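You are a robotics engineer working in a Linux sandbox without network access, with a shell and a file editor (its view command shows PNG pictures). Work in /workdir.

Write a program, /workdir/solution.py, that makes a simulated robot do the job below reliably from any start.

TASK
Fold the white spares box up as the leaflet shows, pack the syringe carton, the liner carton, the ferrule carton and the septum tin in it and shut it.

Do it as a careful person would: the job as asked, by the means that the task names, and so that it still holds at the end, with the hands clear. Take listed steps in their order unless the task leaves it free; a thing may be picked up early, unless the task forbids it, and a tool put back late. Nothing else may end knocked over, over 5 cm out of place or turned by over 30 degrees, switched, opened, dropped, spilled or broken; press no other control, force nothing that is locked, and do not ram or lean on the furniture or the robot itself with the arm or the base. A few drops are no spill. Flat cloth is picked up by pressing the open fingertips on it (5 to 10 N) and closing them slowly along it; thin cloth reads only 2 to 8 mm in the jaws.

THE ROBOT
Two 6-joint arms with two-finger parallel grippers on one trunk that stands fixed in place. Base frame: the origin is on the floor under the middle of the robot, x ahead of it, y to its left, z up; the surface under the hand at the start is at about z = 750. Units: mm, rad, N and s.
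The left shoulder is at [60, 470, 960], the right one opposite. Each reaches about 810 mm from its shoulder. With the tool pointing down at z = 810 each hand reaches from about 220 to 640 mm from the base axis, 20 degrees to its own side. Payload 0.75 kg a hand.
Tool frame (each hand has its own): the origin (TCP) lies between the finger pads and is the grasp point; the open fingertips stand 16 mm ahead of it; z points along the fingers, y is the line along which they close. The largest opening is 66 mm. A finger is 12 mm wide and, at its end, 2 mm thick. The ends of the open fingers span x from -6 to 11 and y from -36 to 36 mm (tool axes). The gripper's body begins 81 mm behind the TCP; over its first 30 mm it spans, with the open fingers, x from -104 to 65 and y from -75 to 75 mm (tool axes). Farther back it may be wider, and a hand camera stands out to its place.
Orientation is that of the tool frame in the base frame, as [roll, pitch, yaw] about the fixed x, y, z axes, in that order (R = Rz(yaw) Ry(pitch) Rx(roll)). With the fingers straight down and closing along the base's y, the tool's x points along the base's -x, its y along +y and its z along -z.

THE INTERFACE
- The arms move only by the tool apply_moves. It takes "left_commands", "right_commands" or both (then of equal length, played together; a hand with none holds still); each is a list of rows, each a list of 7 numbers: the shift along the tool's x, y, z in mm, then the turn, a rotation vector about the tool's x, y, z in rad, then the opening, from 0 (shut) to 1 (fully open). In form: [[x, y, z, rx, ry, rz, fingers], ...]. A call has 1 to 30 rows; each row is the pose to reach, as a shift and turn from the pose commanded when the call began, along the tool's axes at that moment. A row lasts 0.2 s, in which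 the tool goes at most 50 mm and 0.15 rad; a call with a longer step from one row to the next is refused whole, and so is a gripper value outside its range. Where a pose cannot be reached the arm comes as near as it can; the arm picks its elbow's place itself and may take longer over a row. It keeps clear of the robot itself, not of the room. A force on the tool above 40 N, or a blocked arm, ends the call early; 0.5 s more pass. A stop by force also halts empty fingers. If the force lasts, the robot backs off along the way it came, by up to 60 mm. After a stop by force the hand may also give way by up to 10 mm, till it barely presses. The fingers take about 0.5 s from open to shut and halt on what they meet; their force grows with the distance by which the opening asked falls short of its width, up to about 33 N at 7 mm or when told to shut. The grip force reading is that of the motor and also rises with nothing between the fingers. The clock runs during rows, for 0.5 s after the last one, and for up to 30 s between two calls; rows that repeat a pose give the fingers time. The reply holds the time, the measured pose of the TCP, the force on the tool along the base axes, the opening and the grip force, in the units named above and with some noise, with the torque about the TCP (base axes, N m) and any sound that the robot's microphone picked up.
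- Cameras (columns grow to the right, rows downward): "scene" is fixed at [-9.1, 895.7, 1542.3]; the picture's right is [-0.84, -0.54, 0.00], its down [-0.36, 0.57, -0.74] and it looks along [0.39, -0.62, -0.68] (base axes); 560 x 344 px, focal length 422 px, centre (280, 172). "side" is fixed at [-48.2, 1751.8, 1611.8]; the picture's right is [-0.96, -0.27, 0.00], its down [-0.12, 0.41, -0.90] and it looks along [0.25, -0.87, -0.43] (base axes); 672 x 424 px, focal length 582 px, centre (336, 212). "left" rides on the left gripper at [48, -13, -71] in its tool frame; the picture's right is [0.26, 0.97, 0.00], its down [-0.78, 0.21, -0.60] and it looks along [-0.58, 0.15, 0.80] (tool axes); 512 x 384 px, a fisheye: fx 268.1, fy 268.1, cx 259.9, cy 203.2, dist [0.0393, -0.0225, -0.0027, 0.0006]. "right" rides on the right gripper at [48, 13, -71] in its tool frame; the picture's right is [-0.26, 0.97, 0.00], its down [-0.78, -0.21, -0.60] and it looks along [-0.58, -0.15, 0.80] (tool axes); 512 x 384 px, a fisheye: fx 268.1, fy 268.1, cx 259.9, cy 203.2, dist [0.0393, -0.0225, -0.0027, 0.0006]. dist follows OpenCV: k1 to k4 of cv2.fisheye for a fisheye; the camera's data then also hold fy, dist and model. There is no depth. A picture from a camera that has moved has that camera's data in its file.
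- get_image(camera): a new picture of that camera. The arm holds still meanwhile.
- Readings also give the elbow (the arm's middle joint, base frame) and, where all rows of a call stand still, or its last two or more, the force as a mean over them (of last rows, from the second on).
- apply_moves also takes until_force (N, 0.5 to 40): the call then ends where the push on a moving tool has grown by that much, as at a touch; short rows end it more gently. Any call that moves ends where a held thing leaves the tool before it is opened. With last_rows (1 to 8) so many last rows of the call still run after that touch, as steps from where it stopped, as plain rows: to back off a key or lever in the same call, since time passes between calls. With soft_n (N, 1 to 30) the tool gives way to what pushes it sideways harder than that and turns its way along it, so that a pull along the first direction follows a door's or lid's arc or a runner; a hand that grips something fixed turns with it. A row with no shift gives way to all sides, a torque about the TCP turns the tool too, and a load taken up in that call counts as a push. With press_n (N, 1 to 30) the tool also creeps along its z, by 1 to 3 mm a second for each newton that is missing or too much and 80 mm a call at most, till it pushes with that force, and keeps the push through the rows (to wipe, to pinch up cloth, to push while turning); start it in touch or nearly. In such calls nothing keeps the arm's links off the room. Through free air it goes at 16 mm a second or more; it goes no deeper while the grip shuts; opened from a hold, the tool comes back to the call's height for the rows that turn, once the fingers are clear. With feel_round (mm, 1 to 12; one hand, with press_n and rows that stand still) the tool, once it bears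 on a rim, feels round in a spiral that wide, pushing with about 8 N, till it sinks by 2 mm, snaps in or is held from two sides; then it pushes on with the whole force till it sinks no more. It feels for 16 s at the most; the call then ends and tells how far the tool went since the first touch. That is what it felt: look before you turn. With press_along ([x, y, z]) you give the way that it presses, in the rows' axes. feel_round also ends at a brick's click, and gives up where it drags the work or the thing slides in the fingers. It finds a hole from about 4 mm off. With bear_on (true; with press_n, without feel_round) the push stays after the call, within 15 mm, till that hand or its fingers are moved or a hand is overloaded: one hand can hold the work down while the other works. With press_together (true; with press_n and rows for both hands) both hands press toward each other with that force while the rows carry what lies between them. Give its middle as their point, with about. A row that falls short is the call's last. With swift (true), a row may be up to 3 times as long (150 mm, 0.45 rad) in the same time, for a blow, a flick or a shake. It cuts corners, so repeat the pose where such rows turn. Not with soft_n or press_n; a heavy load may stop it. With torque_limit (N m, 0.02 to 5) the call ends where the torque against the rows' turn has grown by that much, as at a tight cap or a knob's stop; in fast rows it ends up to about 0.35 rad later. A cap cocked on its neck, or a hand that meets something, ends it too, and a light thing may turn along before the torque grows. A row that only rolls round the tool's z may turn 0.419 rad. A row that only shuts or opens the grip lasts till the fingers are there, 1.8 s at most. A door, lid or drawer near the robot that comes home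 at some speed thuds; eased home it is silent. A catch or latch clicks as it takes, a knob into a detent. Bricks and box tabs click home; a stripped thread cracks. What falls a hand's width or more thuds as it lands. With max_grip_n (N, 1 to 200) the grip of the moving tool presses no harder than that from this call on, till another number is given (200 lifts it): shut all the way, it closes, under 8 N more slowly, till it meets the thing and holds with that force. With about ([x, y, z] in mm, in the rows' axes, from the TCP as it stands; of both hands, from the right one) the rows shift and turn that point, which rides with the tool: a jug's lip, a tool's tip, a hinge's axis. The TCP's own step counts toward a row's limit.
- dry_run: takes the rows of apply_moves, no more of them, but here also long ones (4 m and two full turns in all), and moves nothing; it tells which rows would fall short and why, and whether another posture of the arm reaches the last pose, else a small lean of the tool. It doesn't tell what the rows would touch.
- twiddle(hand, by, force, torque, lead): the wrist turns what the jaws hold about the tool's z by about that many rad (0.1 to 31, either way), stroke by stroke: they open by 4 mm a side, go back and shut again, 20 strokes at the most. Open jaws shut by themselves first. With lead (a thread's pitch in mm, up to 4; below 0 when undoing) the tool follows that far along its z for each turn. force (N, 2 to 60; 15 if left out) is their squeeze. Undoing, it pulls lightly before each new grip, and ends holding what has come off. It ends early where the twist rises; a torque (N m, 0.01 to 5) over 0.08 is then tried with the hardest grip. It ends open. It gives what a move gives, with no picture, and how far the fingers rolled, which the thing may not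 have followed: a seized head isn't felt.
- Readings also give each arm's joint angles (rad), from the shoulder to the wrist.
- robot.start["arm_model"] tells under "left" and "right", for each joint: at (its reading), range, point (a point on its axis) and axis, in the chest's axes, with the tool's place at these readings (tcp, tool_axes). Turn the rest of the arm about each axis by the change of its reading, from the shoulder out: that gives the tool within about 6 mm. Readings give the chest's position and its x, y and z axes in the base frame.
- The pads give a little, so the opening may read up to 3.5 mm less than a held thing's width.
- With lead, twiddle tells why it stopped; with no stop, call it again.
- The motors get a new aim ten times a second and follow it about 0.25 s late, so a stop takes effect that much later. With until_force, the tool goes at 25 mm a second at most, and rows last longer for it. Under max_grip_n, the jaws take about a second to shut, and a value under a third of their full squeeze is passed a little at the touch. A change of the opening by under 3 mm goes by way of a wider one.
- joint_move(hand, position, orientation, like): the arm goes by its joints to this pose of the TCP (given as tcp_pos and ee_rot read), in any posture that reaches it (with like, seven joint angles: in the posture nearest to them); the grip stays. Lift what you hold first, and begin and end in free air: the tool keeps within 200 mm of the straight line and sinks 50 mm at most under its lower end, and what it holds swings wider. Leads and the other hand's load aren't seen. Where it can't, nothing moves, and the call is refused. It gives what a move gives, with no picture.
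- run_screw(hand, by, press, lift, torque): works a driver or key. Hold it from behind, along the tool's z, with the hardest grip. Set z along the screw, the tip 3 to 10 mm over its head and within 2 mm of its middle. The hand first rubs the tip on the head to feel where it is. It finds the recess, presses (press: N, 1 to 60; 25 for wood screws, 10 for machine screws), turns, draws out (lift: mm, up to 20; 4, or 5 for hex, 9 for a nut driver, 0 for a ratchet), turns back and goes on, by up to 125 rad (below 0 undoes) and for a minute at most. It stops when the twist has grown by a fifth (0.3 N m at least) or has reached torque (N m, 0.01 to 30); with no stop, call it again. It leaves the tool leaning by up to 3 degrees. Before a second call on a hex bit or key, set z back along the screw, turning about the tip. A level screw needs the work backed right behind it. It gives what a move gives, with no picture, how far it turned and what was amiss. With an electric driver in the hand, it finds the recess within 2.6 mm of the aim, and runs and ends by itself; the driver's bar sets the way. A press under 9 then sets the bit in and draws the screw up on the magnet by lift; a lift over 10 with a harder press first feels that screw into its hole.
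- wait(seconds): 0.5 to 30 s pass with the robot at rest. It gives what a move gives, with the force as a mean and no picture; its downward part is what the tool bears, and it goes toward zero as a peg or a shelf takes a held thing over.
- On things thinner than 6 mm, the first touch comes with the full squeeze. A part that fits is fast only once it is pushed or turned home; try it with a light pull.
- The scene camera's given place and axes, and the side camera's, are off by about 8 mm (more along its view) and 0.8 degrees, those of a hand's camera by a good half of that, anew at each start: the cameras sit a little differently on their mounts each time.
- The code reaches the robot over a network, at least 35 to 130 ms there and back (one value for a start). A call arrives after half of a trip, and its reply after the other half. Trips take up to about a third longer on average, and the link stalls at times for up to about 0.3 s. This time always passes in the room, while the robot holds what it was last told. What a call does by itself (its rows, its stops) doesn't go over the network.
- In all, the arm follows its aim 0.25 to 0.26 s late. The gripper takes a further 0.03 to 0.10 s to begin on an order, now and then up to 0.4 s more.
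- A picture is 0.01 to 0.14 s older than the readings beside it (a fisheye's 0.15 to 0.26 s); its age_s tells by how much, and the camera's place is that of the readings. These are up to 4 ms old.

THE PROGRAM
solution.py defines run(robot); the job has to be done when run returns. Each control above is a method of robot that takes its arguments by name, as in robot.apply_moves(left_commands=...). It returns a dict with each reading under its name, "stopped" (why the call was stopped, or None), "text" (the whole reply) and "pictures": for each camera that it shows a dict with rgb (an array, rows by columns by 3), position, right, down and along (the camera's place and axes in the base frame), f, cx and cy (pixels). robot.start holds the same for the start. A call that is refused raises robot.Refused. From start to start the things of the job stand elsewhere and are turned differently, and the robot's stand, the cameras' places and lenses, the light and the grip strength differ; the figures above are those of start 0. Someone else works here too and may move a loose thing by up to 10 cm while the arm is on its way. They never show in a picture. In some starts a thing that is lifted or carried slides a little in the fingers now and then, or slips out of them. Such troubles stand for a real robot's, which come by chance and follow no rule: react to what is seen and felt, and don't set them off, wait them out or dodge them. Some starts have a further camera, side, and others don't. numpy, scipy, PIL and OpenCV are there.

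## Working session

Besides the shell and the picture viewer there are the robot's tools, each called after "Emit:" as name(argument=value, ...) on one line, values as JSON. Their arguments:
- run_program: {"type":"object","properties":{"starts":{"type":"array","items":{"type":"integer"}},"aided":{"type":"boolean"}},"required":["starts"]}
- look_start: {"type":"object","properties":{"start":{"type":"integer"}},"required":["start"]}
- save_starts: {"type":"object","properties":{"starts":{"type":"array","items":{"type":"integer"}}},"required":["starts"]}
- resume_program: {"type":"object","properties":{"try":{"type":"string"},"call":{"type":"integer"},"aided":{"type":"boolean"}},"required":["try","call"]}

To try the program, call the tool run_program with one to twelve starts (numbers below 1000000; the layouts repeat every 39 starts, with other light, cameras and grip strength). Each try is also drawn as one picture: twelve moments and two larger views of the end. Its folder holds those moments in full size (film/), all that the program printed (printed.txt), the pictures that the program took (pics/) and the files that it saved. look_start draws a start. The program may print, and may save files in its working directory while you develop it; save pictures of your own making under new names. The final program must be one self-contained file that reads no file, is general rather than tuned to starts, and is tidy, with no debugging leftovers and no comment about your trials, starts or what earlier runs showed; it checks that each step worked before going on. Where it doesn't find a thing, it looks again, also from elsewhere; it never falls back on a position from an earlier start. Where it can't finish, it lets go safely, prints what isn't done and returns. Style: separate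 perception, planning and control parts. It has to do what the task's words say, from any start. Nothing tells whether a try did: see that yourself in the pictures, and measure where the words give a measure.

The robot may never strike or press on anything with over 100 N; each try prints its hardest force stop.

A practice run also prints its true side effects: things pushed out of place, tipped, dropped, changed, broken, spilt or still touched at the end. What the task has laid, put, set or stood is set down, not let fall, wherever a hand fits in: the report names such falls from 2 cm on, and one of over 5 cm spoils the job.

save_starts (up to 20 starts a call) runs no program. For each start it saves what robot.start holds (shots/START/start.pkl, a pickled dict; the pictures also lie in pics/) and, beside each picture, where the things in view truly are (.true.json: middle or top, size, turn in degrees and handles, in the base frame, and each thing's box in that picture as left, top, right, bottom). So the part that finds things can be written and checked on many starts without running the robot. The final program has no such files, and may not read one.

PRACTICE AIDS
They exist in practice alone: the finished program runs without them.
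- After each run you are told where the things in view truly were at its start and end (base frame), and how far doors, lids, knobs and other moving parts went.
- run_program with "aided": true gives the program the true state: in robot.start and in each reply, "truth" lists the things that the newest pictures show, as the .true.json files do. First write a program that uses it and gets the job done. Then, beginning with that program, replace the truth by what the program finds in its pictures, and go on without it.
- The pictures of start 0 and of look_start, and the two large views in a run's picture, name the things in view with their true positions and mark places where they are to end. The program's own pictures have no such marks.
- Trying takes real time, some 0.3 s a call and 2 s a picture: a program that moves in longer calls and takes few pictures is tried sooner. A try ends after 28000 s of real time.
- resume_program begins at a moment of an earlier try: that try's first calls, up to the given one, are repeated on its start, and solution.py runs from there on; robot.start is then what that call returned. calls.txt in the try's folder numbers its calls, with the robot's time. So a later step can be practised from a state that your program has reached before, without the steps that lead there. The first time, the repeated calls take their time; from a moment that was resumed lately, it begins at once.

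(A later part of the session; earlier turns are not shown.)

```bash
cd /workdir; sed -n 150,345p exp/lib.py; echo ------; cat exp/e46.py exp/e47.py 2>/dev/null; ls exp runs | tail -80 | tr '\n' ' '
```

```text
        d = B[:2, 3] - now[:2, 3]; e = wrap(yaw - yaw_of(now))
        if np.linalg.norm(d) < 4 and abs(e) < 1.5: break
        aim = flat_pose(*(aim[:2, 3] + d), A[2, 3], yaw_of(aim) + e)
    R.move(L, [Step(flat_pose(*now[:2, 3], A[2, 3], yaw_of(now)) @ g, 66, N / 2), Step(pose(None, 80 * Z) @ flat_pose(*now[:2, 3], A[2, 3], yaw_of(now)) @ g)]); flush('drag', x, y, yaw, tr_str(R.robot))
def best_flip(R, name, along=0):
    return max((1, -1), key=lambda f: R.left.ease([Crease(R.tracker.floor(), name, f, along).step((15 - t * .7, 0, t * .4), t) for t in range(-5, 51, 5)]))
def rpin(R, p=(0, -165, CARD), tilt=30, N=16, w=50):
    Rt = R.right; B = R.tracker.floor(); a = vec(0, sin(tilt), -cos(tilt))
    flip = flip_for(Rt, lambda f: [Step(B @ tool_pose(p, a, X, flip=f))])
    at = lambda z, N=0: Step(B @ tool_pose(vec(*p) + z * Z, a, X, flip=flip), w, N)
    R.swing(Rt, at(70)); R.travel(Rt, [at(9)], speed=80); R.move(Rt, [at(0, N)], speed=25, rest=1); flush('pin', flip, rsay(R, Rt, B)); return at
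def edge_z(R, name):
    b = R.robot.truth['box'][1]; ps = panel_poses(pose(), {h: true_angle(R, h) for h in HINGES}); p = PANELS[name]
    return apply(ps[name], p.hinge + p.outward * p.length)[2] - CARD / 2
def ridge_pin(R, N=14, XR=-55, tau=-48):
    Rt = R.right; B = R.tracker.floor(); a = vec(0, -sin(tau), -cos(tau)); c = vec(0, -cos(tau), sin(tau))
    def rt(x, z, N=0): return Step(B @ tool_pose(FW(vec(x, XR, z)), a, c, flip=-1), 0.5, N)
    R.swing(Rt, rt(20, 110)); R.jump(Rt, Rt.aim.T); R.travel(Rt, [rt(-15, 64)], speed=80); R.move(Rt, [rt(-15, 53, N)], speed=25, rest=1); flush('ridge', rsay(R, Rt, B)); return rt
def tips(R, C):
    L = R.left; T = inv(C.frame) @ L.pose; return [apply(T, (2.6, k * C.flip * L.width / 2, TIP)) for k in (-1, 1)]
def pinch(R, name, C, a0, want=22, roll=34, hold=3, ex=6.5):
    L = R.left; n = C.length * cos(a0); gap = 3.5; w = min(66, n + gap + 15); E = vec(n + gap, 0, -CARD / 2); t = -4.6
    R.travel(L, [C.step(E + 30 * Z, t, w, OUTER), C.step(E + 7 * Z, t, w, OUTER)], speed=100)
    N = press(R, lambda N: C.step(E, t, w, OUTER, N), want, 14); ms = []
    for _ in range(12):
        t += 0.45; R.move(L, [C.step(E, t, w, OUTER, N)]); ms.append(mom(R, C)); i, o = tips(R, C)
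        if len(ms) > 1 and (ms[-1] > min(np.median(ms[:-1]) + 0.45, 0.5) or i[2] - o[2] < 2.1): break
    gap = o[0] - n; c = w - max(3.1, gap + ex); s = f"t{t:.1f} d{i[2] - o[2]:.1f} gap{gap:.1f} F{fz(R):.0f}"
    E = E - X * (w - c) * 0.6
    R.move(L, [Step(C.tool(E, t, w - (w - c) * 0.6, OUTER), c, N)], rest=1); s += f" {ang(R, name):.0f}/{L.squeeze:.0f}"
    w = L.width + 1; P = apply(inv(C.frame) @ L.aim.T, (TIP_MIDDLE, -C.flip * w / 2, TIP)); d = w - n
    span = lambda r: d * cos(r) + np.sqrt(n * n - (d * sin(r))**2); at = lambda r, z=0: C.tool(P - X * r / 12 + z * Z, t + r, span(r), INNER)
    R.move(L, [Step(at(r), c, N) for r in (1, 2.5, 4.5, 7, 10, 14, *np.arange(roll, 16, -5)[::-1])], turn=28); i, o = tips(R, C)
    s += f" > {ang(R, name):.0f}/{L.squeeze:.0f} F{fz(R):.0f}"
    if L.squeeze > 1.5: R._took(R.robot.wait(seconds=hold)); s += f" H{ang(R, name):.0f}"
    R.move(L, [Step(at(roll, 3), c), Step(at(roll, 14), 66), C.step((n / 2, 0, 60), roll * .6, 66)], speed=100); OUT.append(f"[{s}]")
def pose_options(R, name, along, tilts, leans=(0,)):
    L = R.left; best = None
    for lean in leans:
        for f in (1, -1):
            C = Crease(R.tracker.floor(), name, f, along, lean); steps = [C.step((15 - t * .7, 0, 10 + t * .2), t) for t in tilts]
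            e = L.ease(steps); q5 = min(abs(L.posture(s.T)[4]) for s in steps) if e > 0 else 0
            score = min(e, 0.35) + min(q5, 0.3) - abs(lean) / 400
            if best is None or score > best[0]: best = (score, f, lean)
    return best[1:]
def crease_up(R, name, along):
    L = R.left; tr = R.tracker; flip, _ = pose_options(R, name, along, range(-5, 31, 5)); roll = 30 if name[-1] == 'r' else 36
    for k in range(7):
        tlook(R, Crease(tr.floor(), name, flip, along).tool((22, 0, 85), 0)); a0 = ang(R, name); OUT[-1] = f'R{a0:.0f}'
        if a0 > 20: break
        try: pinch(R, name, Crease(tr.floor(), name, flip, along), a0, roll=roll)
        except Trouble as e: recover(R, e); R.jump(L, L.aim.T)
    flush(name, flip); flip, lean = pose_options(R, name, along, range(0, 51, 5), (0, -10, 10, -18, 18))
    C = Crease(tr.floor(), name, flip, along, lean); R.swing(L, C.step((22, 0, 70), 0, 60)); r = fork(R, name, C, a0); flush(name, 'fork', flip, lean, round(r)); return C, r
def clamp(R, name, along, top=170, hold=4, N=16, tmax=37):
    L = R.left; tr = R.tracker; flip, _ = pose_options(R, name, along, range(0, 31, 5))
    tlook(R, Crease(tr.floor(), name, flip, along).tool((-8, 0, 95), 0)); a0 = ang(R, name); C = Crease(tr.floor(), name, flip, along); n = C.length
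    xi = min(n + 2, 63 - n * cos(a0 - 3)); P = vec(-xi, 0, CARD / 2)
    def at(a, N=N, z=0, w=None):
        t = np.interp(a, (a0, a0 + 10, 122), (3, 6, tmax))
        w = w or max(n * cos(a - t) + xi * cos(t), (CARD / 2 + xi * sin(a) + P[2] * cos(a)) / sin(a - t))
        return C.step(P + (2.4 * sin(t) + z) * Z, t, min(w, 66), INNER, N)
    R.travel(L, [at(a0, 0, n + 10, 66), at(a0, 0, 7, 66)], speed=80); N = press(R, lambda N: at(a0, N, 0, 66), 21, 16); note(R, C, name, f'xi{xi:.0f} N{N:.0f}')
    for part in np.array_split(np.linspace(a0, top, 13)[1:], 3):
        R.move(L, [at(a, N) for a in part], speed=25, turn=20, late=True); note(R, C, name, f'{part[-1]:.0f}N{N:.0f}'); OUT.append(f"x{R.reply['left_wrist_force'][0]:.0f}")
    R._took(R.robot.wait(seconds=hold))
    R.move(L, [at(top, 8)] + [at(a, 6) for a in np.linspace(top, 90, 7)[1:]] + [at(a0 + 10, 0, 8, 66), at(a0, 0, n + 15, 66)], speed=40, turn=25, late=True); flush(name, ang(R, name), tr_str(R.robot)[:22])
def wing_tool(R, B, name, b, l, flip, a, Yg=228, r=22, lean=45):
    T = panel_poses(B, {'back': b, 'lid': l, name: a})[name]; s = np.sign(PANELS[name].hinge[0])
    return tool_pose(apply(T, (s * (87.5 + r), Yg, CARD / 2)), T[:3, :3] @ vec(-s * cos(lean), -sin(lean), 0), T[:3, 2], flip=flip)
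def lstr(R):
    a = lambda h: true_angle(R, h); b = R.robot.truth['box'][1]
    return f"[b{a('back'):.0f} l{a('lid'):.0f} f{a('flap'):.0f} w{a('wing_l'):.0f},{a('wing_r'):.0f} e{a('ear_lb'):.0f},{a('ear_rb'):.0f} s{a('side_l'):.0f},{a('side_r'):.0f} {b['centre'][0]:.0f},{b['centre'][1]:.0f},{b['centre'][2] - 751:.0f} F{fz(R):.0f}]" + sounds(R)
def raise_back(R, name='wing_l'):
    L = R.left; tr = R.tracker; tlook(R, tr.floor() @ grip((-40, 200, 130), -Z, Y)); B = tr.floor(); a = ang(R, name)
    flip = flip_for(L, lambda f: [Step(wing_tool(R, B, name, b, 0, f, a)) for b in range(0, 91, 10)]); at = lambda b, l=0, back=0: wing_tool(R, B, name, b, l, flip, a) @ pose(None, -back * Z)
    OUT.append(f"flip {flip} ease {L.ease([Step(at(b)) for b in range(0, 91, 10)]):.2f}")
    R.swing(L, Step(at(0, 0, 70), 24)); R.travel(L, [Step(at(0), 24)], speed=80); R.move(L, [Step(at(0), 0)], rest=2); OUT.append(f"w{L.width}")
    for part in np.array_split(np.linspace(0, 91, 19)[1:], 2):
        R.move(L, [Step(at(b, b / 20), 0) for b in part], turn=20); OUT.append(f"{part[-1]:.0f}" + lstr(R))
    R._took(R.robot.wait(seconds=4))
    R.move(L, [Step(at(b, 0), 0) for b in np.linspace(91, 44, 7)[1:]], turn=25); R.move(L, [Step(at(44), 24)], rest=2); R.move(L, [Step(at(44, 0, 70), 24)]); OUT.append(lstr(R)); flush('back')
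def shut(R, X0=0, w=60):
    L = R.left; tr = R.tracker; B = tr.floor(); b0, l0 = true_angle(R, 'back'), true_angle(R, 'lid')
    def at(b, l, N=0, away=0, flip=1):
        T = panel_poses(B, {'back': b, 'lid': l})['lid']; t = np.interp(b + l, (40, 120), (-35, 0)); a = B[:3, :3] @ vec(0, sin(t), -cos(t)); c = B[:3, :3] @ vec(0, cos(t), sin(t))
        p = apply(T, (X0, 288, 0)) + 28 * a + 12 * c if b + l < 105 + t else apply(T, (X0, 260, 0)) + 4.8 * c * sin(b + l)
        return Step(tool_pose(p + away * c, a, B[:3, 0], flip=flip), w, N)
    flip = flip_for(L, lambda f: [at(b, l, flip=f) for b, l in ((b0, l0), (90, 20), (90, 90))]); go = lambda *a, **k: at(*a, flip=flip, **k)
    R.swing(L, Step(pose(None, 60 * Z) @ go(b0, l0, away=12).T, w)); R.travel(L, [go(b0, l0, away=12)], speed=80)
    for part in (((b0, l0), (52, 2), (65, 4), (75, 8)), ((83, 16), (88, 25), (90, 38)), ((90, 50), (90, 60)), ((90, 70),), ((90, 78),), ((90, 85),)):
        R.move(L, [go(*p) for p in part], speed=60, rest=1); OUT.append(f"{part[-1]}" + lstr(R))
    R.move(L, [go(90, 90, 5)], speed=25, rest=3); OUT.append('N5' + lstr(R))
    R.move(L, [go(90, 90, 12)], speed=25, rest=3); OUT.append('N12' + lstr(R)); R._took(R.robot.wait(seconds=5))
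    for l in (86, 78, 60):
        R.move(L, [go(90, l)], speed=30, rest=2); OUT.append(f'{l}' + lstr(R))
    R.move(L, [Step(pose(None, 100 * Z) @ L.aim.T, w)], rest=2); OUT.append(lstr(R)); flush('shut')
def lstr(R):
    def a(h):
        t = R.robot.truth.get(LONG[h]); return f"{t[1]['now']:.0f}" + ('' if t[0] == R.robot.n else '?') if t else '-'
    b = R.robot.truth['box'][1]
    return f"[b{a('back')} l{a('lid')} f{a('flap')} w{a('wing_l')},{a('wing_r')} e{a('ear_lb')},{a('ear_rb')} s{a('side_l')},{a('side_r')} {b['centre'][0]:.0f},{b['centre'][1]:.0f},{b['centre'][2] - 751:.0f},y{b['yaw']:.0f} F{fz(R):.0f}]" + sounds(R)
def backstop(R, B, z=42, tilt=45):
    Rt = R.right; a = vec(0, sin(tilt), -cos(tilt)); flip = flip_for(Rt, lambda f: [Step(B @ tool_pose((0, -85, z), a, X, flip=f))])
    at = lambda y, z: Step(B @ tool_pose((0, y, z), a, X, flip=flip), 66)
    R.swing(Rt, at(-110, z + 60)); R.travel(Rt, [at(-100, z)], speed=80); R.travel(Rt, [at(-83 - 4.8 * cos(tilt), z)], speed=40); return at
def shut2(R, B, X0=0):
    L = R.left; b0 = true_angle(R, 'back')
    def at(p, t, finger, N=0, flip=1): return Step(B @ tool_pose(vec(X0, *p), (0, -sin(t), -cos(t)), (0, -cos(t), sin(t)), 66, finger, flip), 66, N)
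    def on_lid(e, u): return vec(81.5 + (53.5 + u) * cos(e) + 4 * sin(e), (53.5 + u) * sin(e) - 4 * cos(e))
    flip = flip_for(L, lambda f: [at(on_lid(b0, 140), 55, OUTER, flip=f), at((83, 35), 58, INNER, flip=f), at((83, 35), 18, INNER, flip=f)]); go = lambda *a: at(*a, flip=flip)
    OUT.append(f"flip {flip} ease {L.ease([go(on_lid(b0 - 8, 160), 55, OUTER), go((83, 35), 58, INNER)]):.2f}")
    R.swing(L, go(on_lid(b0, 175) + (10, 60), 55, OUTER)); R.travel(L, [go(on_lid(b0 - 5, 175), 55, OUTER), go(on_lid(b0 - 5, 135), 55, OUTER)], speed=80); OUT.append(lstr(R))
    for part in (((50, 125), (60, 110)), ((72, 90), (85, 65))):
        R.move(L, [go(on_lid(*p), 58, OUTER) for p in part], speed=60, rest=1); OUT.append(f"{part[-1]}" + lstr(R))
    for y, t in ((100, 58), (86, 58), (85, 48), (85, 38), (85, 31), (85, 25), (84, 20), (82, 17)):
        R.move(L, [go((y, 35), t, INNER)], speed=40, turn=15, rest=1); OUT.append(f"\n{y},{t}" + lstr(R))
    R.move(L, [go((81, 35), 15, INNER, 6)], speed=25, rest=2); OUT.append('N6' + lstr(R)); R._took(R.robot.wait(seconds=10))
    for y, t in ((83, 25), (83, 35), (90, 35), (105, 35)):
        R.move(L, [go((y, 35), t, INNER)], speed=40, turn=15, rest=2); OUT.append(f"\n{y},{t}" + lstr(R))
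    R.move(L, [Step(pose(None, 100 * Z) @ L.aim.T)], rest=2); OUT.append(lstr(R)); flush('shut')
def lift_back(R, C, r):
    L = R.left; B = R.tracker.floor(); P = lambda b, l, f: panel_poses(B, {'back': b, 'lid': l, 'flap': f})['flap']
    hold = inv(P(0, 0, 90)) @ L.aim.T; at = lambda *a, w=0: Step(P(*a) @ hold, w)
    def path(*keys): return [at(*(np.array(a) + t * (np.array(b) - a))) for a, b in zip(keys, keys[1:]) for t in np.linspace(0, 1, 6)[1:]]
    keys = ((0, 0, 90), (5, 18, 67), (45, 30, 20), (88, 35, 0))
    for k in range(3): R.move(L, path(*keys[k:k + 2]), speed=80, turn=20, rest=1); OUT.append(f"{keys[k + 1]}" + lstr(R))
    R._took(R.robot.wait(seconds=4)); R.move(L, path(keys[-1], (44, 16, 20)), speed=80, turn=25, rest=1); OUT.append(lstr(R))
    R.move(L, [Step(L.aim.T, 30)], rest=2); R.move(L, [Step(L.aim.T @ pose(None, -60 * Z), 30)], rest=2); OUT.append(lstr(R)); flush('back')
def wing_at(R, name, a, flip, lean, r=38, Yg=256):
    T = panel_poses(R.tracker.floor(), {**R.tracker.angles(), name: a})[name]; s = np.sign(PANELS[name].hinge[0])
    return tool_pose(apply(T, (s * (87.5 + r), Yg, CARD / 2)), T[:3, :3] @ vec(-s * sin(lean), -cos(lean), 0), T[:3, 2], flip=flip)
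def roll_wing(R, name, lean, top=162):
    L = R.left; a0 = true_angle(R, name); tlook(R, R.tracker.floor() @ grip((0, 230, 260), (0, -.4, -1), Y))
    flip = flip_for(L, lambda f: [Step(wing_at(R, name, a, f, lean)) for a in np.linspace(a0, top, 9)]); at = lambda a, back=0: wing_at(R, name, a, flip, lean) @ pose(None, -back * Z)
    OUT.append(f"flip {flip} ease {L.ease([Step(at(a)) for a in np.linspace(a0, top, 9)]):.2f}")
    tlook(R, at(a0, 90), 40); R.travel(L, [Step(at(a0, 30), 30), Step(at(a0), 30)], speed=80); R.move(L, [Step(at(a0), 0)], rest=2); OUT.append(f"w{L.width}"); a = a0
    for b in (70, 120, 140, 152, top):
        R.move(L, [Step(at(x), 0) for x in np.linspace(a, b, 7)[1:]], rest=1); a = b; OUT.append(f"\n{b} w{L.width}" + lstr(R))
    R._took(R.robot.wait(seconds=5))
    R.move(L, [Step(at(a), 0) for a in np.linspace(top, 92, 8)[1:]]); R.move(L, [Step(at(92), 22)], rest=2); R.move(L, [Step(at(92, 70), 22)], rest=1); OUT.append(lstr(R)); flush(name, lean)
def roll_wing(R, name, top=160):
    L = R.left; a0 = true_angle(R, name); tlook(R, R.tracker.floor() @ grip((0, 230, 260), (0, -.4, -1), Y))
    opts = [(min(L.ease([Step(wing_at(R, name, a, f, lean)) for a in np.linspace(a0, top, 9)]), .25) - abs(lean - 20) / 300, f, lean) for f in (1, -1) for lean in (0, 10, 20, 30)]
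    _, flip, lean = max(opts); at = lambda a, back=0: wing_at(R, name, a, flip, lean) @ pose(None, -back * Z)
    OUT.append(f"flip {flip} lean {lean} {np.round(opts, 2)[:, 0]}")
    tlook(R, at(a0, 70), 40); R.travel(L, [Step(at(a0, 30), 30), Step(at(a0), 30)], speed=80); R.move(L, [Step(at(a0), 0)], rest=2); OUT.append(f"w{L.width}"); a = a0
    for b in (140, top):
        R.move(L, [Step(at(x), 0) for x in np.linspace(a, b, 12)[1:]], rest=1); a = b; OUT.append(f"{b} w{L.width}" + lstr(R))
    R._took(R.robot.wait(seconds=5))
    R.move(L, [Step(at(a), 0) for a in np.linspace(top, 92, 8)[1:]]); R.move(L, [Step(at(92), 22)], rest=2); R.move(L, [Step(at(92, 70), 22)], rest=1); OUT.append(lstr(R)); flush(name, lean)
def air_flap(R, top=100):
    L = R.left; tr = R.tracker; tlook(R, tr.floor() @ grip((0, 260, 260), (0, -.5, -1), Y)); B = tr.floor(); A = tr.angles(); b0, l0, f0 = A['back'], A['lid'], A['flap']
    def tool(b, l, f, flip, back=0):
        T = panel_poses(B, {'back': b, 'lid': l, 'flap': f})['flap']; return tool_pose(apply(T, (0, 288 + 31 + back, CARD / 2)), -T[:3, 1], T[:3, 2], flip=flip)
    keys = lambda f: (b0 - 15 * np.clip((f - f0) / top, 0, 1), l0, f)
    flip = flip_for(L, lambda k: [Step(tool(*keys(f), k)) for f in np.linspace(f0, top, 8)]); at = lambda f, back=0: tool(*keys(f), flip, back)
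    R.swing(L, Step(at(f0, 60), 30)); R.travel(L, [Step(at(f0), 30)], speed=80); R.move(L, [Step(at(f0), 0)], rest=2); OUT.append(f"flip {flip} w{L.width}")
    R.move(L, [Step(at(f), 0) for f in np.linspace(f0, top, 10)[1:]], rest=1); OUT.append(lstr(R)); R._took(R.robot.wait(seconds=3))
    R.move(L, [Step(tool(b0, l0, f, flip) if f < 60 else at(f), 0) for f in np.linspace(top, 55, 4)[1:]]); R.move(L, [Step(L.aim.T, 30)], rest=2); R.move(L, [Step(L.aim.T @ pose(None, -60 * Z), 30)], rest=1); OUT.append(lstr(R)); flush('flap')
def shut3(R, B, X0=0):
    L, Rt = R.left, R.right; b0 = true_angle(R, 'back') + .75 * true_angle(R, 'lid'); f0 = true_angle(R, 'flap')
    def at(p, t, finger, N=0, flip=1): return Step(B @ tool_pose(vec(X0, *p), (0, -sin(t), -cos(t)), (0, -cos(t), sin(t)), 66, finger, flip), 66, N)
    def on_lid(e, u): return vec(81.5 + (53.5 + u) * cos(e) + 4 * sin(e), (53.5 + u) * sin(e) - 4 * cos(e))
    flip = flip_for(L, lambda f: [at(on_lid(b0, 140), 55, OUTER, flip=f), at((83, 35), 58, INNER, flip=f), at((83, 35), 18, INNER, flip=f)]); go = lambda *a: at(*a, flip=flip)
    R.swing(L, go(on_lid(b0, 175) + (40, 60), 55, OUTER)); R.travel(L, [go(on_lid(b0 - 10, 175), 55, OUTER), go(on_lid(b0 - 8, 135), 55, OUTER)], speed=80); OUT.append(lstr(R))
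    R.move(L, [go(on_lid(*p), 58, OUTER) for p in ((60, 110), (72, 90), (85, 65))], speed=60, rest=1); OUT.append(lstr(R))
    for y, t in ((100, 58), (86, 58), (85, 48), (85, 39)):
        R.move(L, [go((y, 35), t, INNER)], speed=40, turn=15, rest=1); OUT.append(f"\n{y},{t}" + lstr(R))
    rflip = 1 if (inv(B) @ Rt.aim.T)[0, 1] > 0 else -1; tau = 50
    def rt(p, N=0, tau=tau): return Step(B @ tool_pose(vec(0, *p), (0, sin(tau), -cos(tau)), X, flip=rflip), 66, N)
    def on_flap(l, f, out=0, r=30):
        T = panel_poses(pose(), {'back': 90, 'lid': l, 'flap': f})['flap']; n = -T[:3, 2]
        return (apply(T, (0, 288 + r, 0)) + n * (out + 4.8 * abs(n @ vec(0, cos(tau), sin(tau)))))[1:]
    R.move(Rt, [rt((-125, 55)), rt((-130, 100))], speed=80, rest=1); OUT.append('\noff' + lstr(R)); l0 = true_angle(R, 'lid')
    R.travel(Rt, [rt(on_flap(l0, f0, 8))], speed=60); OUT.append(lstr(R))
    for p in (on_flap(l0, 70), (-75, 86), (-62, 82)):
        R.move(Rt, [rt(p)], speed=25, rest=1); OUT.append(f"\n{np.round(p)}" + lstr(R))
    for p, t in (((-61, 72), 33), ((-62, 63), 27)):
        R.move_both({Rt: [rt(p)], L: [go((84, 35), t, INNER)]}, speed=15, turn=10, rest=1); OUT.append(f"\n{p} {t}" + lstr(R))
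    R.move(Rt, [rt((-85, 68)), rt((-100, 100))], speed=40, rest=1); OUT.append('off' + lstr(R))
    for y, t in ((84, 20), (83, 17)):
        R.move(L, [go((y, 35), t, INNER)], speed=40, turn=15, rest=1); OUT.append(f"\n{y},{t}" + lstr(R))
    R.move(Rt, [rt((-62, 80))], speed=60); R.move(Rt, [rt((-62, 57), 8)], speed=25, rest=2); OUT.append('\npress' + lstr(R))
    R.move(L, [go((83, 35), 25, INNER), go((100, 40), 35, INNER), go((110, 140), 35, INNER)], speed=50, turn=20, rest=1); OUT.append('L off' + lstr(R))
    R.move(Rt, [rt((-62, 66)), rt((-100, 120))], speed=40, rest=1); OUT.append('\nR off' + lstr(R)); R._took(R.robot.wait(seconds=25)); R.move(Rt, [Rt.aim]); OUT.append(lstr(R)); flush('shut')
------
RESUME = '/workdir/runs/064_start0/state_locked.pkl'
def experiment(R):
    tr, L, Rt = R.tracker, R.left, R.right
    assert true_angle(R, 'inner') > 90
    for e in ('ear_lb', 'ear_rb'): fold_ear(R, e, 160, 39, 37, 5)
    C, r = crease_up(R, 'flap', 0); lift_back(R, C, r)
    roll_wing(R, 'wing_l'); roll_wing(R, 'wing_r'); air_flap(R); save_state(R, 'wings')
    tlook(R, tr.floor() @ grip((0, -20, 170), -Z, Y)); B = tr.floor()
    R.move(Rt, [Step(pose(None, 40 * Z) @ Rt.aim.T)], speed=60); backstop(R, B)
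    shut3(R, B); save_state(R, 'shut')
RESUME = '/workdir/runs/076_start0/state_wings.pkl'
def experiment(R):
    tr, L, Rt = R.tracker, R.left, R.right
    tlook(R, tr.floor() @ grip((0, -20, 170), -Z, Y)); B = tr.floor(); OUT.append(lstr(R))
    R.move(Rt, [Step(pose(None, 40 * Z) @ Rt.aim.T)], speed=60); backstop(R, B)
    shut3(R, B); save_state(R, 'shut')
019_start0 020_start0 021_start0 022_start0 023_start0 024_start0 025_start0 026_start0 027_start0 028_start0 029_start0 030_start0 031_start0 032_start0 033_start0 034_start0 035_start0 036_start0 037_start0 038_start0 039_start0 040_start0 041_start0 042_start0 043_start0 044_start0 045_start0 046_start0 047_start0 048_start0 049_start0 050_start0 051_start0 052_start0 053_start0 054_start0 055_start0 056_start0 057_start0 058_start0 059_start0 060_start0 060_start17 060_start3 060_start5 061_start0 062_start0 062_start21 062_start3 062_start7 063_start39 063_start42 063_start46 064_start0 065_start0 066_start120 066_start124 066_start3 066_start42 066_start46 066_start7 066_start81 066_start85 067_start0 068_start0 069_start0 070_start0 071_start0 072_start0 073_start0 074_start0 075_start0 076_start0 077_start0 078_start0 078_start14 078_start17 078_start21 078_start3 078_start6 
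```

```bash
cd /workdir; cat dev.py mock.py mk tr sub.py lay.py; cat mock_more.py 2>/dev/null
```

```text
import sys,pickle,json,glob,time
for f in sorted(glob.glob('/workdir/new/[a-y]_*.py')): exec(open(f).read())
from PIL import Image
np.set_printoptions(suppress=True,linewidth=200)
_logs={}
def load(run,start):
    k=(run,start)
    if k not in _logs: _logs.clear(); _logs[k]=pickle.load(open(f'/workdir/runs/{run}_start{start}/log.pkl','rb'))
    return _logs[k]
def case(run,start,n):
    log=load(run,start); d=pickle.load(open(f'/workdir/runs/{run}_start{start}/see_{n}.pkl','rb')); st=log[0][2]
    ns=sorted(int(f.split('see_')[1][:-4]) for f in glob.glob(f'/workdir/runs/{run}_start{start}/see_*.pkl')); gi=[r for k,a,r in log if k=='get_image']
    off=n-next(i for i,(k,a,r) in enumerate(log) if k=='get_image' and np.allclose(0,0)) if False else 0
    first=int(open(f'/workdir/runs/{run}_start{start}/more.txt').read().split('\n')[1].split()[0]) if 'arm_model' not in st else 1
    if 'arm_model' not in st: st=pickle.load(open(f'/workdir/shots/{start%39}/start.pkl','rb')); first=int(next(l for l in open(f'/workdir/runs/{run}_start{start}/more.txt') if l[0].isdigit()).split()[0])
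    tr=Tracker({s:Chain(st,s) for s in ('left','right')}); tr.belief.x,tr.belief.P=d['x'].copy(),d['P'].copy(); r=log[n-first+1][2]
    return tr,View(r['pictures'][d['side']]),d,r
def draw(tr,v,side,near,k=1.5):
    im=cv2.resize(v.rgb,None,fx=k,fy=k,interpolation=cv2.INTER_CUBIC); P=lambda p:((np.asarray(p)+.5)*k-.5).round().astype(np.int32)
    line,normal,width,zoom,J=tr._predict(v,side,tr._joints(v,side,near),tr.belief.x); image=EdgeImage(v)
    off,resp=image.respond(line,normal,width,6); o,h=best_peaks(off,resp,np.full(len(line),1.5),0.018); clear=v.sample(image.clear,line).min(1)>.99
    for l,oo,hh,c in zip(line,o,h,clear):
        if c: cv2.polylines(im,[P(l[3:-3])],False,(0,200,0) if hh>0 and abs(oo)<2 else (255,0,0))
    return im
def sheet(ims,n,path='/workdir/v/a.png'):
    h=max(i.shape[0] for i in ims);w=max(i.shape[1] for i in ims)
    W=np.zeros((h*(-(-len(ims)//n)),w*n,3),np.uint8)
    for k,i in enumerate(ims):W[k//n*h:k//n*h+i.shape[0],k%n*w:k%n*w+i.shape[1]]=i
    Image.fromarray(W).save(path)
if __name__=='__main__':
    ims=[]
    for n in sys.argv[3:]:
        tr,v,d,r=case(sys.argv[1],int(sys.argv[2]),int(n)); ok=tr.see_box(v,d['side'],d['near'],d['guesses']); print(n,ok,np.round(tr.quality,2),tr.floor()[:2,3].round())
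        ims.append(draw(tr,v,d['side'],d['near'],1.5 if len(sys.argv)<8 else 1))
    sheet(ims,2 if len(ims)<5 else 3)
"""Kinematic smoke test: python3 mock.py START"""
import sys, os, pickle, copy, json, glob
import numpy as np
sys.path.insert(0, '/workdir'); from lay import things
S = int(sys.argv[1]); os.makedirs(f'/tmp/mock_start{S}', exist_ok=True); os.chdir(f'/tmp/mock_start{S}')
g = {'__name__': 'sol'}; exec(compile(open('/workdir/solution.py').read(), 'solution.py', 'exec'), g)
Rotation = g['Rotation']; st = pickle.load(open(f'/workdir/shots/{S % 39}/start.pkl', 'rb')); TH = things(S % 39)
class Mock:
    class Refused(Exception): pass
    def __init__(s):
        s.start = st; s.ch = {h: g['Chain'](st, h) for h in ('left', 'right')}
        s.q = {h: np.array(st[h + '_joint angles'])[g['Chain'].USED] for h in s.ch}; s.w = {h: 66. for h in s.ch}; s.t = 0; s.n = 0
        st['truth'] = list(TH.values())
    def reply(s):
        s.n += 1; r = {'stopped': None, 'text': '', 'clock': s.t, 'truth': list(TH.values()), 'pictures': st['pictures']}
        for h in s.ch:
            T = s.ch[h].forward(s.q[h])
            r.update({h + '_tcp_pos': T[:3, 3].tolist(), h + '_ee_rot': Rotation.from_matrix(T[:3, :3]).as_euler('xyz').tolist(), h + '_joint angles': np.insert(s.q[h], 2, 0).tolist(),
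                      h + '_grip_width': max(s.w[h], 2.0), h + '_gripper_force': 10. * (s.w[h] < 2), h + '_wrist_force': [0, 0, 0], h + '_wrist_torque': [0, 0, 0]})
        return r
    def apply_moves(s, **a):
        for h in s.ch:
            rows = a.get(h + '_commands'); T0 = s.ch[h].forward(s.q[h]); assert rows is None or 1 <= len(rows) <= 30
            for r in rows or []:
                q = s.ch[h].inverse(T0 @ g['from_six'](np.array(r[:6])), s.q[h]); assert q is not None
                if np.abs(q - s.q[h]).max() > 0.6: print('MOCK big joint step', h, (q - s.q[h]).round(2), q.round(2), file=sys.stderr)
                s.q[h] = q; s.w[h] = r[6] * 66
        s.t += 0.5 + 0.2 * max(len(a.get(h + '_commands') or []) for h in s.ch); return s.reply()
    def joint_move(s, hand, position, orientation, like):
        s.q[hand] = s.ch[hand].inverse(g['pose'](Rotation.from_euler('xyz', orientation).as_matrix(), position), np.array(like)[g['Chain'].USED]); s.t += 3; return s.reply()
    def get_image(s, camera): return {'pictures': st['pictures'], 'truth': list(TH.values())}
    def wait(s, seconds): return s.reply()
    def dry_run(s, **a): return s.reply()
b = TH['white spares box']; T = g['Tracker']
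T.see_box = lambda *a, **k: True; T.see_fingers = lambda *a: True
T.find_blank = lambda self, *a: self.place_box(*b['centre'][:2], b['yaw'], 1, 1) or 3.0
t = TH.get('grey picking tray') or {'centre': [b['centre'][0], b['centre'][1] - 400], 'yaw': 0}
EDGE = float(sys.argv[2]) if len(sys.argv) > 2 else 175 if b['centre'][0] < 388 else 225 if b['centre'][0] < 440 else 275
g['find_bench_edge'] = lambda *a: EDGE
g['find_tray'] = lambda *a: g['Patch'](t['centre'], t['yaw'] + 90, (260, 190, 12))
def after(cls, name, f):
    old = getattr(g[cls], name)
    def new(self, *a, **k):
        r = old(self, *a, **k); f(self, r, *a); return r
    new.__name__ = name; setattr(g[cls], name, new)
after('Folder', 'pinch', lambda self, r, n: self.tracker.expect(n, 22, 1))
def swept(self, r):
    if not r:
        n = len([1 for s in self.sweep_path() if self.bench.ease(self.right, [s]) > 0.02]); a = ([a for a in range(8, 51, 7)] + [60, 70, 80, 90, 90, 90]); a = [v for v in a if v > self.angle('front') - 10][n - 1]
        print('MOCK partial sweep', a, file=sys.stderr); self.tracker.expect('front', g['spring_back'](a), 1)
after('FrontWall', 'sweep', swept)
after('FrontWall', 'press_home', lambda self, r: setattr(self.robot, 'clicks', 2))
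if os.path.exists('/workdir/mock_more.py'): exec(open('/workdir/mock_more.py').read())
m = Mock()
if g.get('RESUME'):
    d = pickle.load(open(g['RESUME'], 'rb')); m.q = {h: a['q_aim'].copy() for h, a in d['arms'].items()}
    for h, a in d['arms'].items(): m.q[h] = m.ch[h].inverse(a['command'], m.q[h])
    TH = {k: v[1] for k, v in d['truth'].items()}; m.start = m.reply()
g['run'](m); sys.stdout = sys.__stdout__
print('mock', S, 'edge', EDGE, round(m.t), 's', m.n, 'calls', flush=True); os.system('grep -h -A40 CRASH more.txt | tail -4; grep -h -E "TROUBLE|Trying" more.txt | cut -c1-150 | uniq -c')
#!/bin/bash
# mk [python lines to append]
cd /workdir; cat new/[a-y]_*.py new/z_dev.py > solution.py; for l in "$@"; do if [ -f "$l" ]; then cat "$l"; else echo "$l"; fi; done >> solution.py; python3 -m py_compile solution.py && echo ok
#!/bin/bash
# tr RUN START FROM TO
awk -v a=$3 -v b=$4 '($1+0>=a && $1+0<=b) {p=1} ($1+0>b) {p=0} p' /workdir/runs/$1_start$2/more.txt | sed -E "${KEEPR:-s/R\([^)]*w6[56][^)]*\) //}; s/<[a-z_]*//" | cut -c1-${W:-140}
def sub(p,*pairs):
    p='/workdir/new/'+p; s=open(p).read()
    for a,b in zip(pairs[::2],pairs[1::2]):
        assert s.count(a)>=1,(p,a); s=s.replace(a,b)
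    open(p,'w').write(s)
import json,glob,numpy as np
def things(s):
    d={}
    for f in glob.glob(f'/workdir/shots/{s}/pics/*.true.json'):
        j=json.load(open(f))
        for t in (j if isinstance(j,list) else j['things']): d[t['name']]=t
    return d
if __name__=='__main__':
  for s in range(39):
    d=things(s)
    b=d.get('white spares box');t=d.get('grey picking tray') or {'centre':[0,0],'yaw':0}
    its=[d[k]['centre'][:2] if k in d else None for k in ('syringe carton','liner carton','ferrule carton','septum tin')]
    print(s,[int(v) for v in b['centre'][:2]],int(b['yaw']),'tray',[int(v) for v in t['centre'][:2]],int(t['yaw']),'dL',int(np.hypot(b['centre'][0]-60,b['centre'][1]-470)),'dR',int(np.hypot(b['centre'][0]-60,b['centre'][1]+470)),'itemsL',max([int(np.hypot(p[0]-60,p[1]-470)) for p in its if p]),'R',max([int(np.hypot(p[0]-60,p[1]+470)) for p in its if p]))
```

```bash
cd /workdir; grep -n "^def " exp/lib.py | tr '\n' ' '; echo; awk '/^def fork/,/^def [a-z_]*\(/{print}' exp/lib.py | head -5; grep -n -A22 "^def fork" exp/lib.py | cut -c1-260; grep -h -n "STOP\|Trying" runs/078_start*/more.txt | cut -c1-220 | head -40
```

```text
1:def tilt_of(R, C): 3:def mom(R, C): return (inv(C.frame)[:3, :3] @ R.reply['left_wrist_torque'])[1] 4:def fz(R): return R.reply['left_wrist_force'][2] 5:def tlook(R, T, opening=66): 12:def drag(R, x, y, yaw, at=(0, 0), N=16): 18:def fork(R, name, C, a0, upto=90): 30:def fold(R, name, C, r, top, hold=12, N=4): 36:def press(R, step, want=20, N=10): 42:def balance(R, C, E, w, want, level=0.1, t=-4.0, dt=0.5): 50:def recover(R, e): 52:def best_flip(R, name): 54:def ear_tool(R, name, a, r, z, flip, lean=0): 57:def fold_ear(R, name, top=148, r=36, z=30, hold=15): 67:def fstr(R): 70:def wall2(f, t, r, outside=0.0, top=8): 72:def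 sounds(R): return ' '.join(l for l in R.reply['text'].split('\n') if any(w in l.lower() for w in ('sound', 'hear', 'click', 'microph'))) 73:def clamp2(R, flip, N=20, force=9, roll=46, hold=10, want=18, d=4, along=0): 88:def rsay(R, arm, B): 91:def flip_for(arm, make): 93:def rlook(R, arm, T, opening=66, truth=False): 97:def FW(p): 100:def notch(R, XR=-55, XL=30, tau=-48, lean=0, zo=46, push=14): 117:def v_close(R, B, XL=48, z=14): 128:def rcal(R): 134:def chain_point(f, t, i, r, outside=0.0): 136:def scoop(R, B, N=6, into=5, up=14, tau=-48, XR=-20, fwd=2): 144:def drag(R, x, y, yaw, at=(0, 0), N=14): 154:def best_flip(R, name, along=0): 156:def rpin(R, p=(0, -165, CARD), tilt=30, N=16, w=50): 161:def edge_z(R, name): 164:def ridge_pin(R, N=14, XR=-55, tau=-48): 168:def tips(R, C): 170:def pinch(R, name, C, a0, want=22, roll=34, hold=3, ex=6.5): 186:def pose_options(R, name, along, tilts, leans=(0,)): 195:def crease_up(R, name, along): 204:def clamp(R, name, along, top=170, hold=4, N=16, tmax=37): 217:def wing_tool(R, B, name, b, l, flip, a, Yg=228, r=22, lean=45): 220:def lstr(R): 223:def raise_back(R, name='wing_l'): 232:def shut(R, X0=0, w=60): 247:def lstr(R): 252:def backstop(R, B, z=42, tilt=45): 256:def shut2(R, B, X0=0): 271:def lift_back(R, C, r): 279:def wing_at(R, name, a, flip, lean, r=38, Yg=256): 282:def roll_wing(R, name, lean, top=162): 291:def roll_wing(R, name, top=160): 301:def air_flap(R, top=100): 310:def shut3(R, B, X0=0): 
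def fork(R, name, C, a0, upto=90):
18:def fork(R, name, C, a0, upto=90):
19-    L = R.left; n = C.length
20-    E = C.on_flap(a0, n, CARD / 2); zt = 3.0; h = E[2] - zt; w = min(E[0] + 12, 66)
21-    R.travel(L, [C.step((E[0] + 5, 0, zt + 20), 0, w, OUTER), C.step((E[0] + 5, 0, zt + 5), 0, w, OUTER)], speed=100)
22-    R.move(L, [C.step((E[0] + 5, 0, zt), 0, w, OUTER)], speed=30)
23-    def at(a, opening=0):
24-        E = C.on_flap(a, n, CARD / 2); w = h / np.tan(np.radians(a)) + CARD / sin(a)
25-        return Step(C.tool(E - h * Z, 0, min(w, E[0]), OUTER), opening)
26-    R.move(L, [at(a0)], rest=2); note(R, C, name, 'met')
27-    for part in ((a0 + 4, a0 + 8, 32), (40, 50), (62, 76, 90)):
28-        R.move(L, [at(a) for a in part], speed=40); note(R, C, name, 'f', False)
29-    return n - h
30-def fold(R, name, C, r, top, hold=12, N=4):
31-    L = R.left
32-    R.move(L, [Step(C.tool(C.on_flap(a, r), a - 90), 0, N) for a in np.linspace(90, top, 7)[1:]], turn=25, rest=1); note(R, C, name, f'{top}'); OUT.append(tr_str(R.robot)[:22])
33-    R.robot.wait(seconds=hold); note(R, C, name, 'held', False); back = 0.6 * top
34-    R.move(L, [Step(C.tool(C.on_flap(a, r), a - 90), 0) for a in np.linspace(top, back, 7)[1:]], turn=25)
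35-    R.move(L, [Step(L.aim.T, 20)], rest=2); R.move(L, [Step(pose(None, 50 * Z) @ L.aim.T, 20)]); note(R, C, name, 'rest', False)
36-def press(R, step, want=20, N=10):
37-    L = R.left; R.move(L, [step(N)], speed=25, rest=1)
38-    for _ in range(4):
39-        if fz(R) > want - 2: break
40-        N += min(want - fz(R), 8); R.move(L, [step(N)], speed=25, rest=1)
66:64 102s fork<fold_side L(118,-1.8,16.0 w23.4 g32 F14) R(-0,-428.5,209.6 w65.9 g0 F-1) | 365,277,0,y-2 sr=40 f=1 STOP stopped in row 2 (left hand): the force on the tool passed its limit at 40 N (the readings
67:Trying again to fold a side up: stopped in row 2 (left hand): the force on the tool passed its limit at 40 N (the readings are from after the stop); the commanded pose is now the measured one
79:76 115s fork<fold_side L(118,-0.0,14.2 w25.8 g33 F13) | 362,278,0,y-3 sr=36 STOP stopped in row 2 (left hand): the force on the tool passed its limit at 40 N (the readings
80:Trying again to fold a side up: stopped in row 2 (left hand): the force on the tool passed its limit at 40 N (the readings are from after the stop); the commanded pose is now the measured one
146:142 221s fork<fold_side L(-111,-1.2,13.1 w31.2 g0 F4) | 441,292,1,y1 sl=26 f=1 STOP stopped in row 2 (left hand): the force on the tool passed its limit at 40 N (the readings
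147:Trying again to fold a side up: stopped in row 2 (left hand): the force on the tool passed its limit at 40 N (the readings are from after the stop); the commanded pose is now the measured one
159:154 236s fork<fold_side L(-110,-2.8,14.4 w29.4 g0 F4) | 455,292,1,y2 sl=27 sr=79 STOP stopped in row 3 (left hand): the force on the tool passed its limit at 40 N (the readings
160:Trying again to fold a side up: stopped in row 3 (left hand): the force on the tool passed its limit at 40 N (the readings are from after the stop); the commanded pose is now the measured one
207:Trying again to turn an ear in: the left arm has no room for the move
216:Trying again to turn an ear in: the left arm has no room for the move
225:Trying again to turn an ear in: the left arm has no room for the move
236:Trying again to turn an ear in: the left arm has no room for the move
245:Trying again to turn an ear in: the left arm has no room for the move
203:Trying again to turn an ear in: the left arm has no room for the move
226:Trying again to turn an ear in: the left arm has no room for the move
235:Trying again to turn an ear in: the left arm has no room for the move
244:Trying again to turn an ear in: the left arm has no room for the move
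253:Trying again to turn an ear in: the left arm has no room for the move
262:Trying again to turn an ear in: the left arm has no room for the move
68:66 112s fork<fold_side L(118,-1.3,14.7 w35.0 g0 F1) | 455,294,1,y-1 sr=25 f=1 STOP stopped in row 2 (left hand): the force on the tool passed its limit at 40 N (the readings
69:Trying again to fold a side up: stopped in row 2 (left hand): the force on the tool passed its limit at 40 N (the readings are from after the stop); the commanded pose is now the measured one
205:Trying again to turn an ear in: the left arm has no room for the move
214:Trying again to turn an ear in: the left arm has no room for the move
223:Trying again to turn an ear in: the left arm has no room for the move
232:Trying again to turn an ear in: the left arm has no room for the move
241:Trying again to turn an ear in: the left arm has no room for the move
182:Trying again to turn an ear in: the left arm has no room for the move
191:Trying again to turn an ear in: the left arm has no room for the move
200:Trying again to turn an ear in: the left arm has no room for the move
209:Trying again to turn an ear in: the left arm has no room for the move
218:Trying again to turn an ear in: the left arm has no room for the move
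184:Trying again to turn an ear in: the left arm has no room for the move
193:Trying again to turn an ear in: the left arm has no room for the move
202:Trying again to turn an ear in: the left arm has no room for the move
211:Trying again to turn an ear in: the left arm has no room for the move
220:Trying again to turn an ear in: the left arm has no room for the move
111:109 177s fork<fold_side L(-113,-1.9,9.4 w34.4 g0 F2) | 429,312,1,y1 sl=25 sr=79 f=1 STOP stopped in row 2 (left hand): the force on the tool passed its limit at 40 N (the readings
112:Trying again to fold a side up: stopped in row 2 (left hand): the force on the tool passed its limit at 40 N (the readings are from after the stop); the commanded pose is now the measured one
124:121 192s fork<fold_side L(-112,-1.0,9.0 w35.9 g0 F4) | 438,313,0,y3 sl=25 STOP stopped in row 2 (left hand): the force on the tool passed its limit at 40 N (the readings
125:Trying again to fold a side up: stopped in row 2 (left hand): the force on the tool passed its limit at 40 N (the readings are from after the stop); the commanded pose is now the measured one
```

```bash
cd /workdir; ./tr 078 0 50 90; ./tr 078 0 132 175
```

```text
50 82s pinch L(113,-1.2,1.9 w64.9 g0 F22) | 370,277,0,y-2 
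51 83s pinch L(113,-1.3,1.9 w65.3 g0 F22) | 370,277,0,y-2 
52 83s pinch L(113,-1.1,1.2 w65.3 g0 F21) | 370,277,0,y-2 
53 84s pinch L(113,-1.1,1.1 w65.3 g0 F21) | 370,277,0,y-2 
54 85s pinch L(113,-1.1,1.0 w65.9 g0 F22) | 370,277,0,y-2 
55 86s pinch L(112,-1.2,1.7 w63.1 g16 F21) | 370,277,0,y-2 sr=10 
56 89s pinch L(108,-1.1,17.8 w59.1 g5 F18) | 370,277,0,y-2 sr=46 
57 92s wait L(107,-1.1,17.9 w59.1 g4 F16) | 370,277,0,y-2 sr=47 
58 94s pinch L(117,0.7,59.8 w66.0 g0 F-5) | 367,277,1,y-2 sr=22 
59 96s go L(134,-0.4,86.7 w66.0 g0 F-1) | 367,277,1,y-2 
60 SEE look l ok 11 0.96 1.1s at 363,277,y-2 d(-4,0,y0) sr23/22
61 99s go L(116,-1.5,65.9 w61.9 g0 F-4) | 367,277,1,y-2 
62 100s fork L(114,-0.1,7.0 w61.9 g0 F4) | 367,277,1,y-2 
63 101s fork L(114,-0.7,3.0 w61.9 g0 F6) | 367,277,0,y-2 
64 102s fork L(118,-1.8,16.0 w23.4 g32 F14) | 365,277,0,y-2 sr=40 f=1 STOP stopped in row 2 (left hand): the force on the tool passed its li
Trying again to fold a side up: stopped in row 2 (left hand): the force on the tool passed its limit at 40 N (the readings are from after th
65 103s let_go L(122,-4.0,20.6 w43.4 g0 F-7) | 365,277,0,y-2 sr=23 
66 104s let_go L(123,-4.1,21.1 w43.4 g0 F-8) | 365,277,0,y-2 
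67 106s let_go L(120,-2.8,79.1 w43.4 g0 F-8) | 365,277,0,y-2 
68 106s let_go L(120,-2.8,79.6 w43.4 g0 F-7) | 365,277,0,y-2 
69 107s jump L(120,-2.5,78.5 w43.4 g0 F3) | 365,277,0,y-2 
70 108s jump L(120,-2.4,77.9 w43.4 g0 F4) | 365,277,0,y-2 
71 110s go L(135,0.8,85.6 w66.0 g0 F1) | 365,277,0,y-2 
72 SEE look l ok 11 0.92 1.1s at 361,277,y-2 d(-4,0,y-0) sr23/23
73 112s go L(116,0.4,65.8 w61.9 g0 F-4) | 365,277,0,y-2 
74 114s fork L(116,0.5,10.5 w61.9 g0 F5) | 365,277,0,y-2 
75 114s fork L(116,0.6,4.7 w61.9 g0 F5) | 365,277,0,y-2 
76 115s fork L(118,-0.0,14.2 w25.8 g33 F13) | 362,278,0,y-3 sr=36 STOP stopped in row 2 (left hand): the force on the tool passed its limit 
Trying again to fold a side up: stopped in row 2 (left hand): the force on the tool passed its limit at 40 N (the readings are from after th
77 116s let_go L(122,-1.7,19.3 w45.4 g0 F-8) | 362,278,0,y-3 sr=23 
78 117s let_go L(122,-1.8,19.9 w45.4 g0 F-8) | 362,278,0,y-3 
79 119s let_go L(121,-1.7,78.9 w45.4 g0 F-8) | 362,278,0,y-3 
80 120s let_go | 362,278,0,y-3 
81 121s jump L(121,-1.5,78.2 w45.4 g0 F4) | 362,278,0,y-3 
82 122s jump L(121,-1.5,77.9 w45.4 g0 F4) | 362,278,0,y-3 
83 123s go L(136,0.0,84.7 w65.6 g0 F0) | 362,278,0,y-3 
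84 SEE look l ok 10 0.88 1.1s at 358,278,y-3 d(-4,0,y0) sr24/23
85 126s go L(116,-1.9,63.6 w61.5 g0 F-5) | 362,278,0,y-3 
86 127s fork L(113,-1.3,9.3 w61.5 g0 F5) | 362,278,0,y-3 
87 128s fork L(112,-0.9,4.4 w61.5 g0 F5) | 362,278,0,y-3 
88 129s fork L(118,-2.2,13.2 w26.5 g33 F17) | 359,278,0,y-3 sr=36 
89 130s fork L(124,-4.6,27.4 w12.0 g33 F6) | 373,274,0,y-3 sr=59 
90 131s fork L(123,-5.2,35.0 w2.4 g32 F2) | 391,273,0,y-3 sr=88 
132 207s pinch L(-115,2.7,1.2 w66.3 g0 F14) | 419,297,1,y0 
133 208s pinch L(-115,2.5,1.1 w65.9 g0 F9) | 419,297,0,y0 
134 209s pinch L(-112,1.2,1.2 w54.9 g3 F13) | 419,296,0,y0 sl=20 
135 212s pinch L(-103,0.0,17.9 w53.7 g0 F12) | 423,294,0,y0 sl=54 
136 213s pinch L(-116,0.5,61.7 w65.5 g0 F-4) | 429,294,0,y0 sl=23 
137 215s go L(-136,0.3,85.5 w65.5 g0 F-3) | 429,294,0,y0 
138 SEE look l ok 18 0.96 1.4s at 425,294,y-0 d(-4,-0,y-0) sl25/23
139 218s go L(-115,0.5,66.9 w60.5 g0 F3) | 429,294,0,y0 
140 219s fork L(-115,1.9,8.0 w60.5 g0 F6) | 429,294,0,y0 
141 220s fork L(-115,2.5,3.9 w60.5 g0 F6) | 429,294,0,y0 
142 221s fork L(-111,-1.2,13.1 w31.2 g0 F4) | 441,292,1,y1 sl=26 f=1 STOP stopped in row 2 (left hand): the force on the tool passed its lim
Trying again to fold a side up: stopped in row 2 (left hand): the force on the tool passed its limit at 40 N (the readings are from after th
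143 222s let_go L(-109,-3.1,18.0 w51.4 g0 F-7) | 441,292,0,y1 sl=24 
144 223s let_go L(-110,-3.0,18.0 w51.4 g0 F-8) | 441,292,0,y1 
145 225s let_go L(-110,-4.1,75.3 w51.4 g0 F-10) | 441,292,0,y1 
146 226s let_go L(-109,-4.3,75.7 w51.4 g0 F-10) | 441,292,0,y1 
147 227s jump | 441,292,0,y1 
148 227s jump L(-109,-4.2,75.5 w51.4 g0 F4) | 441,292,0,y1 
149 229s go L(-135,-0.2,87.4 w66.0 g0 F-6) | 441,292,0,y1 
150 SEE look l ok 17 0.91 1.8s at 437,292,y1 d(-4,0,y-0) sl25/24
151 233s go L(-113,-0.7,64.6 w61.2 g0 F3) | 441,292,0,y1 
152 234s fork L(-112,-0.9,10.3 w61.2 g0 F6) | 441,292,0,y1 
153 235s fork L(-113,0.1,5.5 w61.2 g0 F5) | 441,292,0,y1 
154 236s fork L(-110,-2.8,14.4 w29.4 g0 F4) | 455,292,1,y2 sl=27 sr=79 STOP stopped in row 3 (left hand): the force on the tool passed its l
Trying again to fold a side up: stopped in row 3 (left hand): the force on the tool passed its limit at 40 N (the readings are from after th
155 237s let_go L(-110,-3.5,16.3 w49.5 g0 F-9) | 455,292,0,y2 sl=24 
156 238s let_go L(-110,-3.4,16.5 w49.5 g0 F-8) | 455,292,0,y2 
157 240s let_go L(-112,-3.0,75.3 w49.5 g0 F-10) | 455,292,0,y2 
158 240s let_go L(-111,-3.2,75.6 w49.5 g0 F-10) | 455,292,0,y2 
159 241s jump | 455,292,0,y2 
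160 242s jump L(-111,-3.0,75.4 w49.5 g0 F4) | 455,292,0,y2 
161 244s go L(-135,2.1,87.8 w65.9 g0 F-5) | 455,292,0,y2 
162 SEE look l ok 17 0.91 1.7s at 451,293,y2 d(-4,1,y0) sl24/24
163 247s go L(-116,1.0,67.8 w61.1 g0 F2) | 455,292,0,y2 
164 248s fork L(-115,0.9,11.1 w61.1 g0 F5) | 455,292,0,y2 
165 249s fork L(-116,1.5,3.8 w61.1 g0 F6) | 455,292,0,y2 
166 250s fork L(-106,-3.7,22.5 w14.4 g33 F20) | 462,292,0,y4 sl=54 
167 251s fork L(-103,-4.7,27.5 w9.0 g33 F12) | 460,291,0,y4 sl=64 
168 252s fork L(-110,-2.6,31.1 w2.3 g34 F-1) | 439,290,0,y3 sl=85 
169 254s fork L(-95,-0.1,35.3 w1.9 g33 F2) | 452,291,3,y1 sl=88 b=-1 
170 257s fold_side L(-65,-1.7,20.0 w2.5 g33 F10) | 459,290,0,y2 sl=140 f=0 b=0 lf=-6 lb=-5 
171 261s wait L(-64,-1.7,19.2 w2.1 g32 F7) | 459,290,0,y2 sl=142 lf=-12 lb=-12 
172 265s fold_side L(-94,-0.6,36.0 w1.8 g33 F-7) | 455,291,3,y2 sl=82 b=-1 lf=-1 lb=-1 
173 266s release L(-95,-1.1,37.0 w21.6 g0 F-6) | 456,291,1,y2 sl=81 b=0 
174 267s release L(-102,9.0,85.5 w21.6 g0 F-10) | 456,291,1,y2 
175 269s go L(-137,0.6,85.4 w66.1 g0 F0) | 456,291,1,y2 
```

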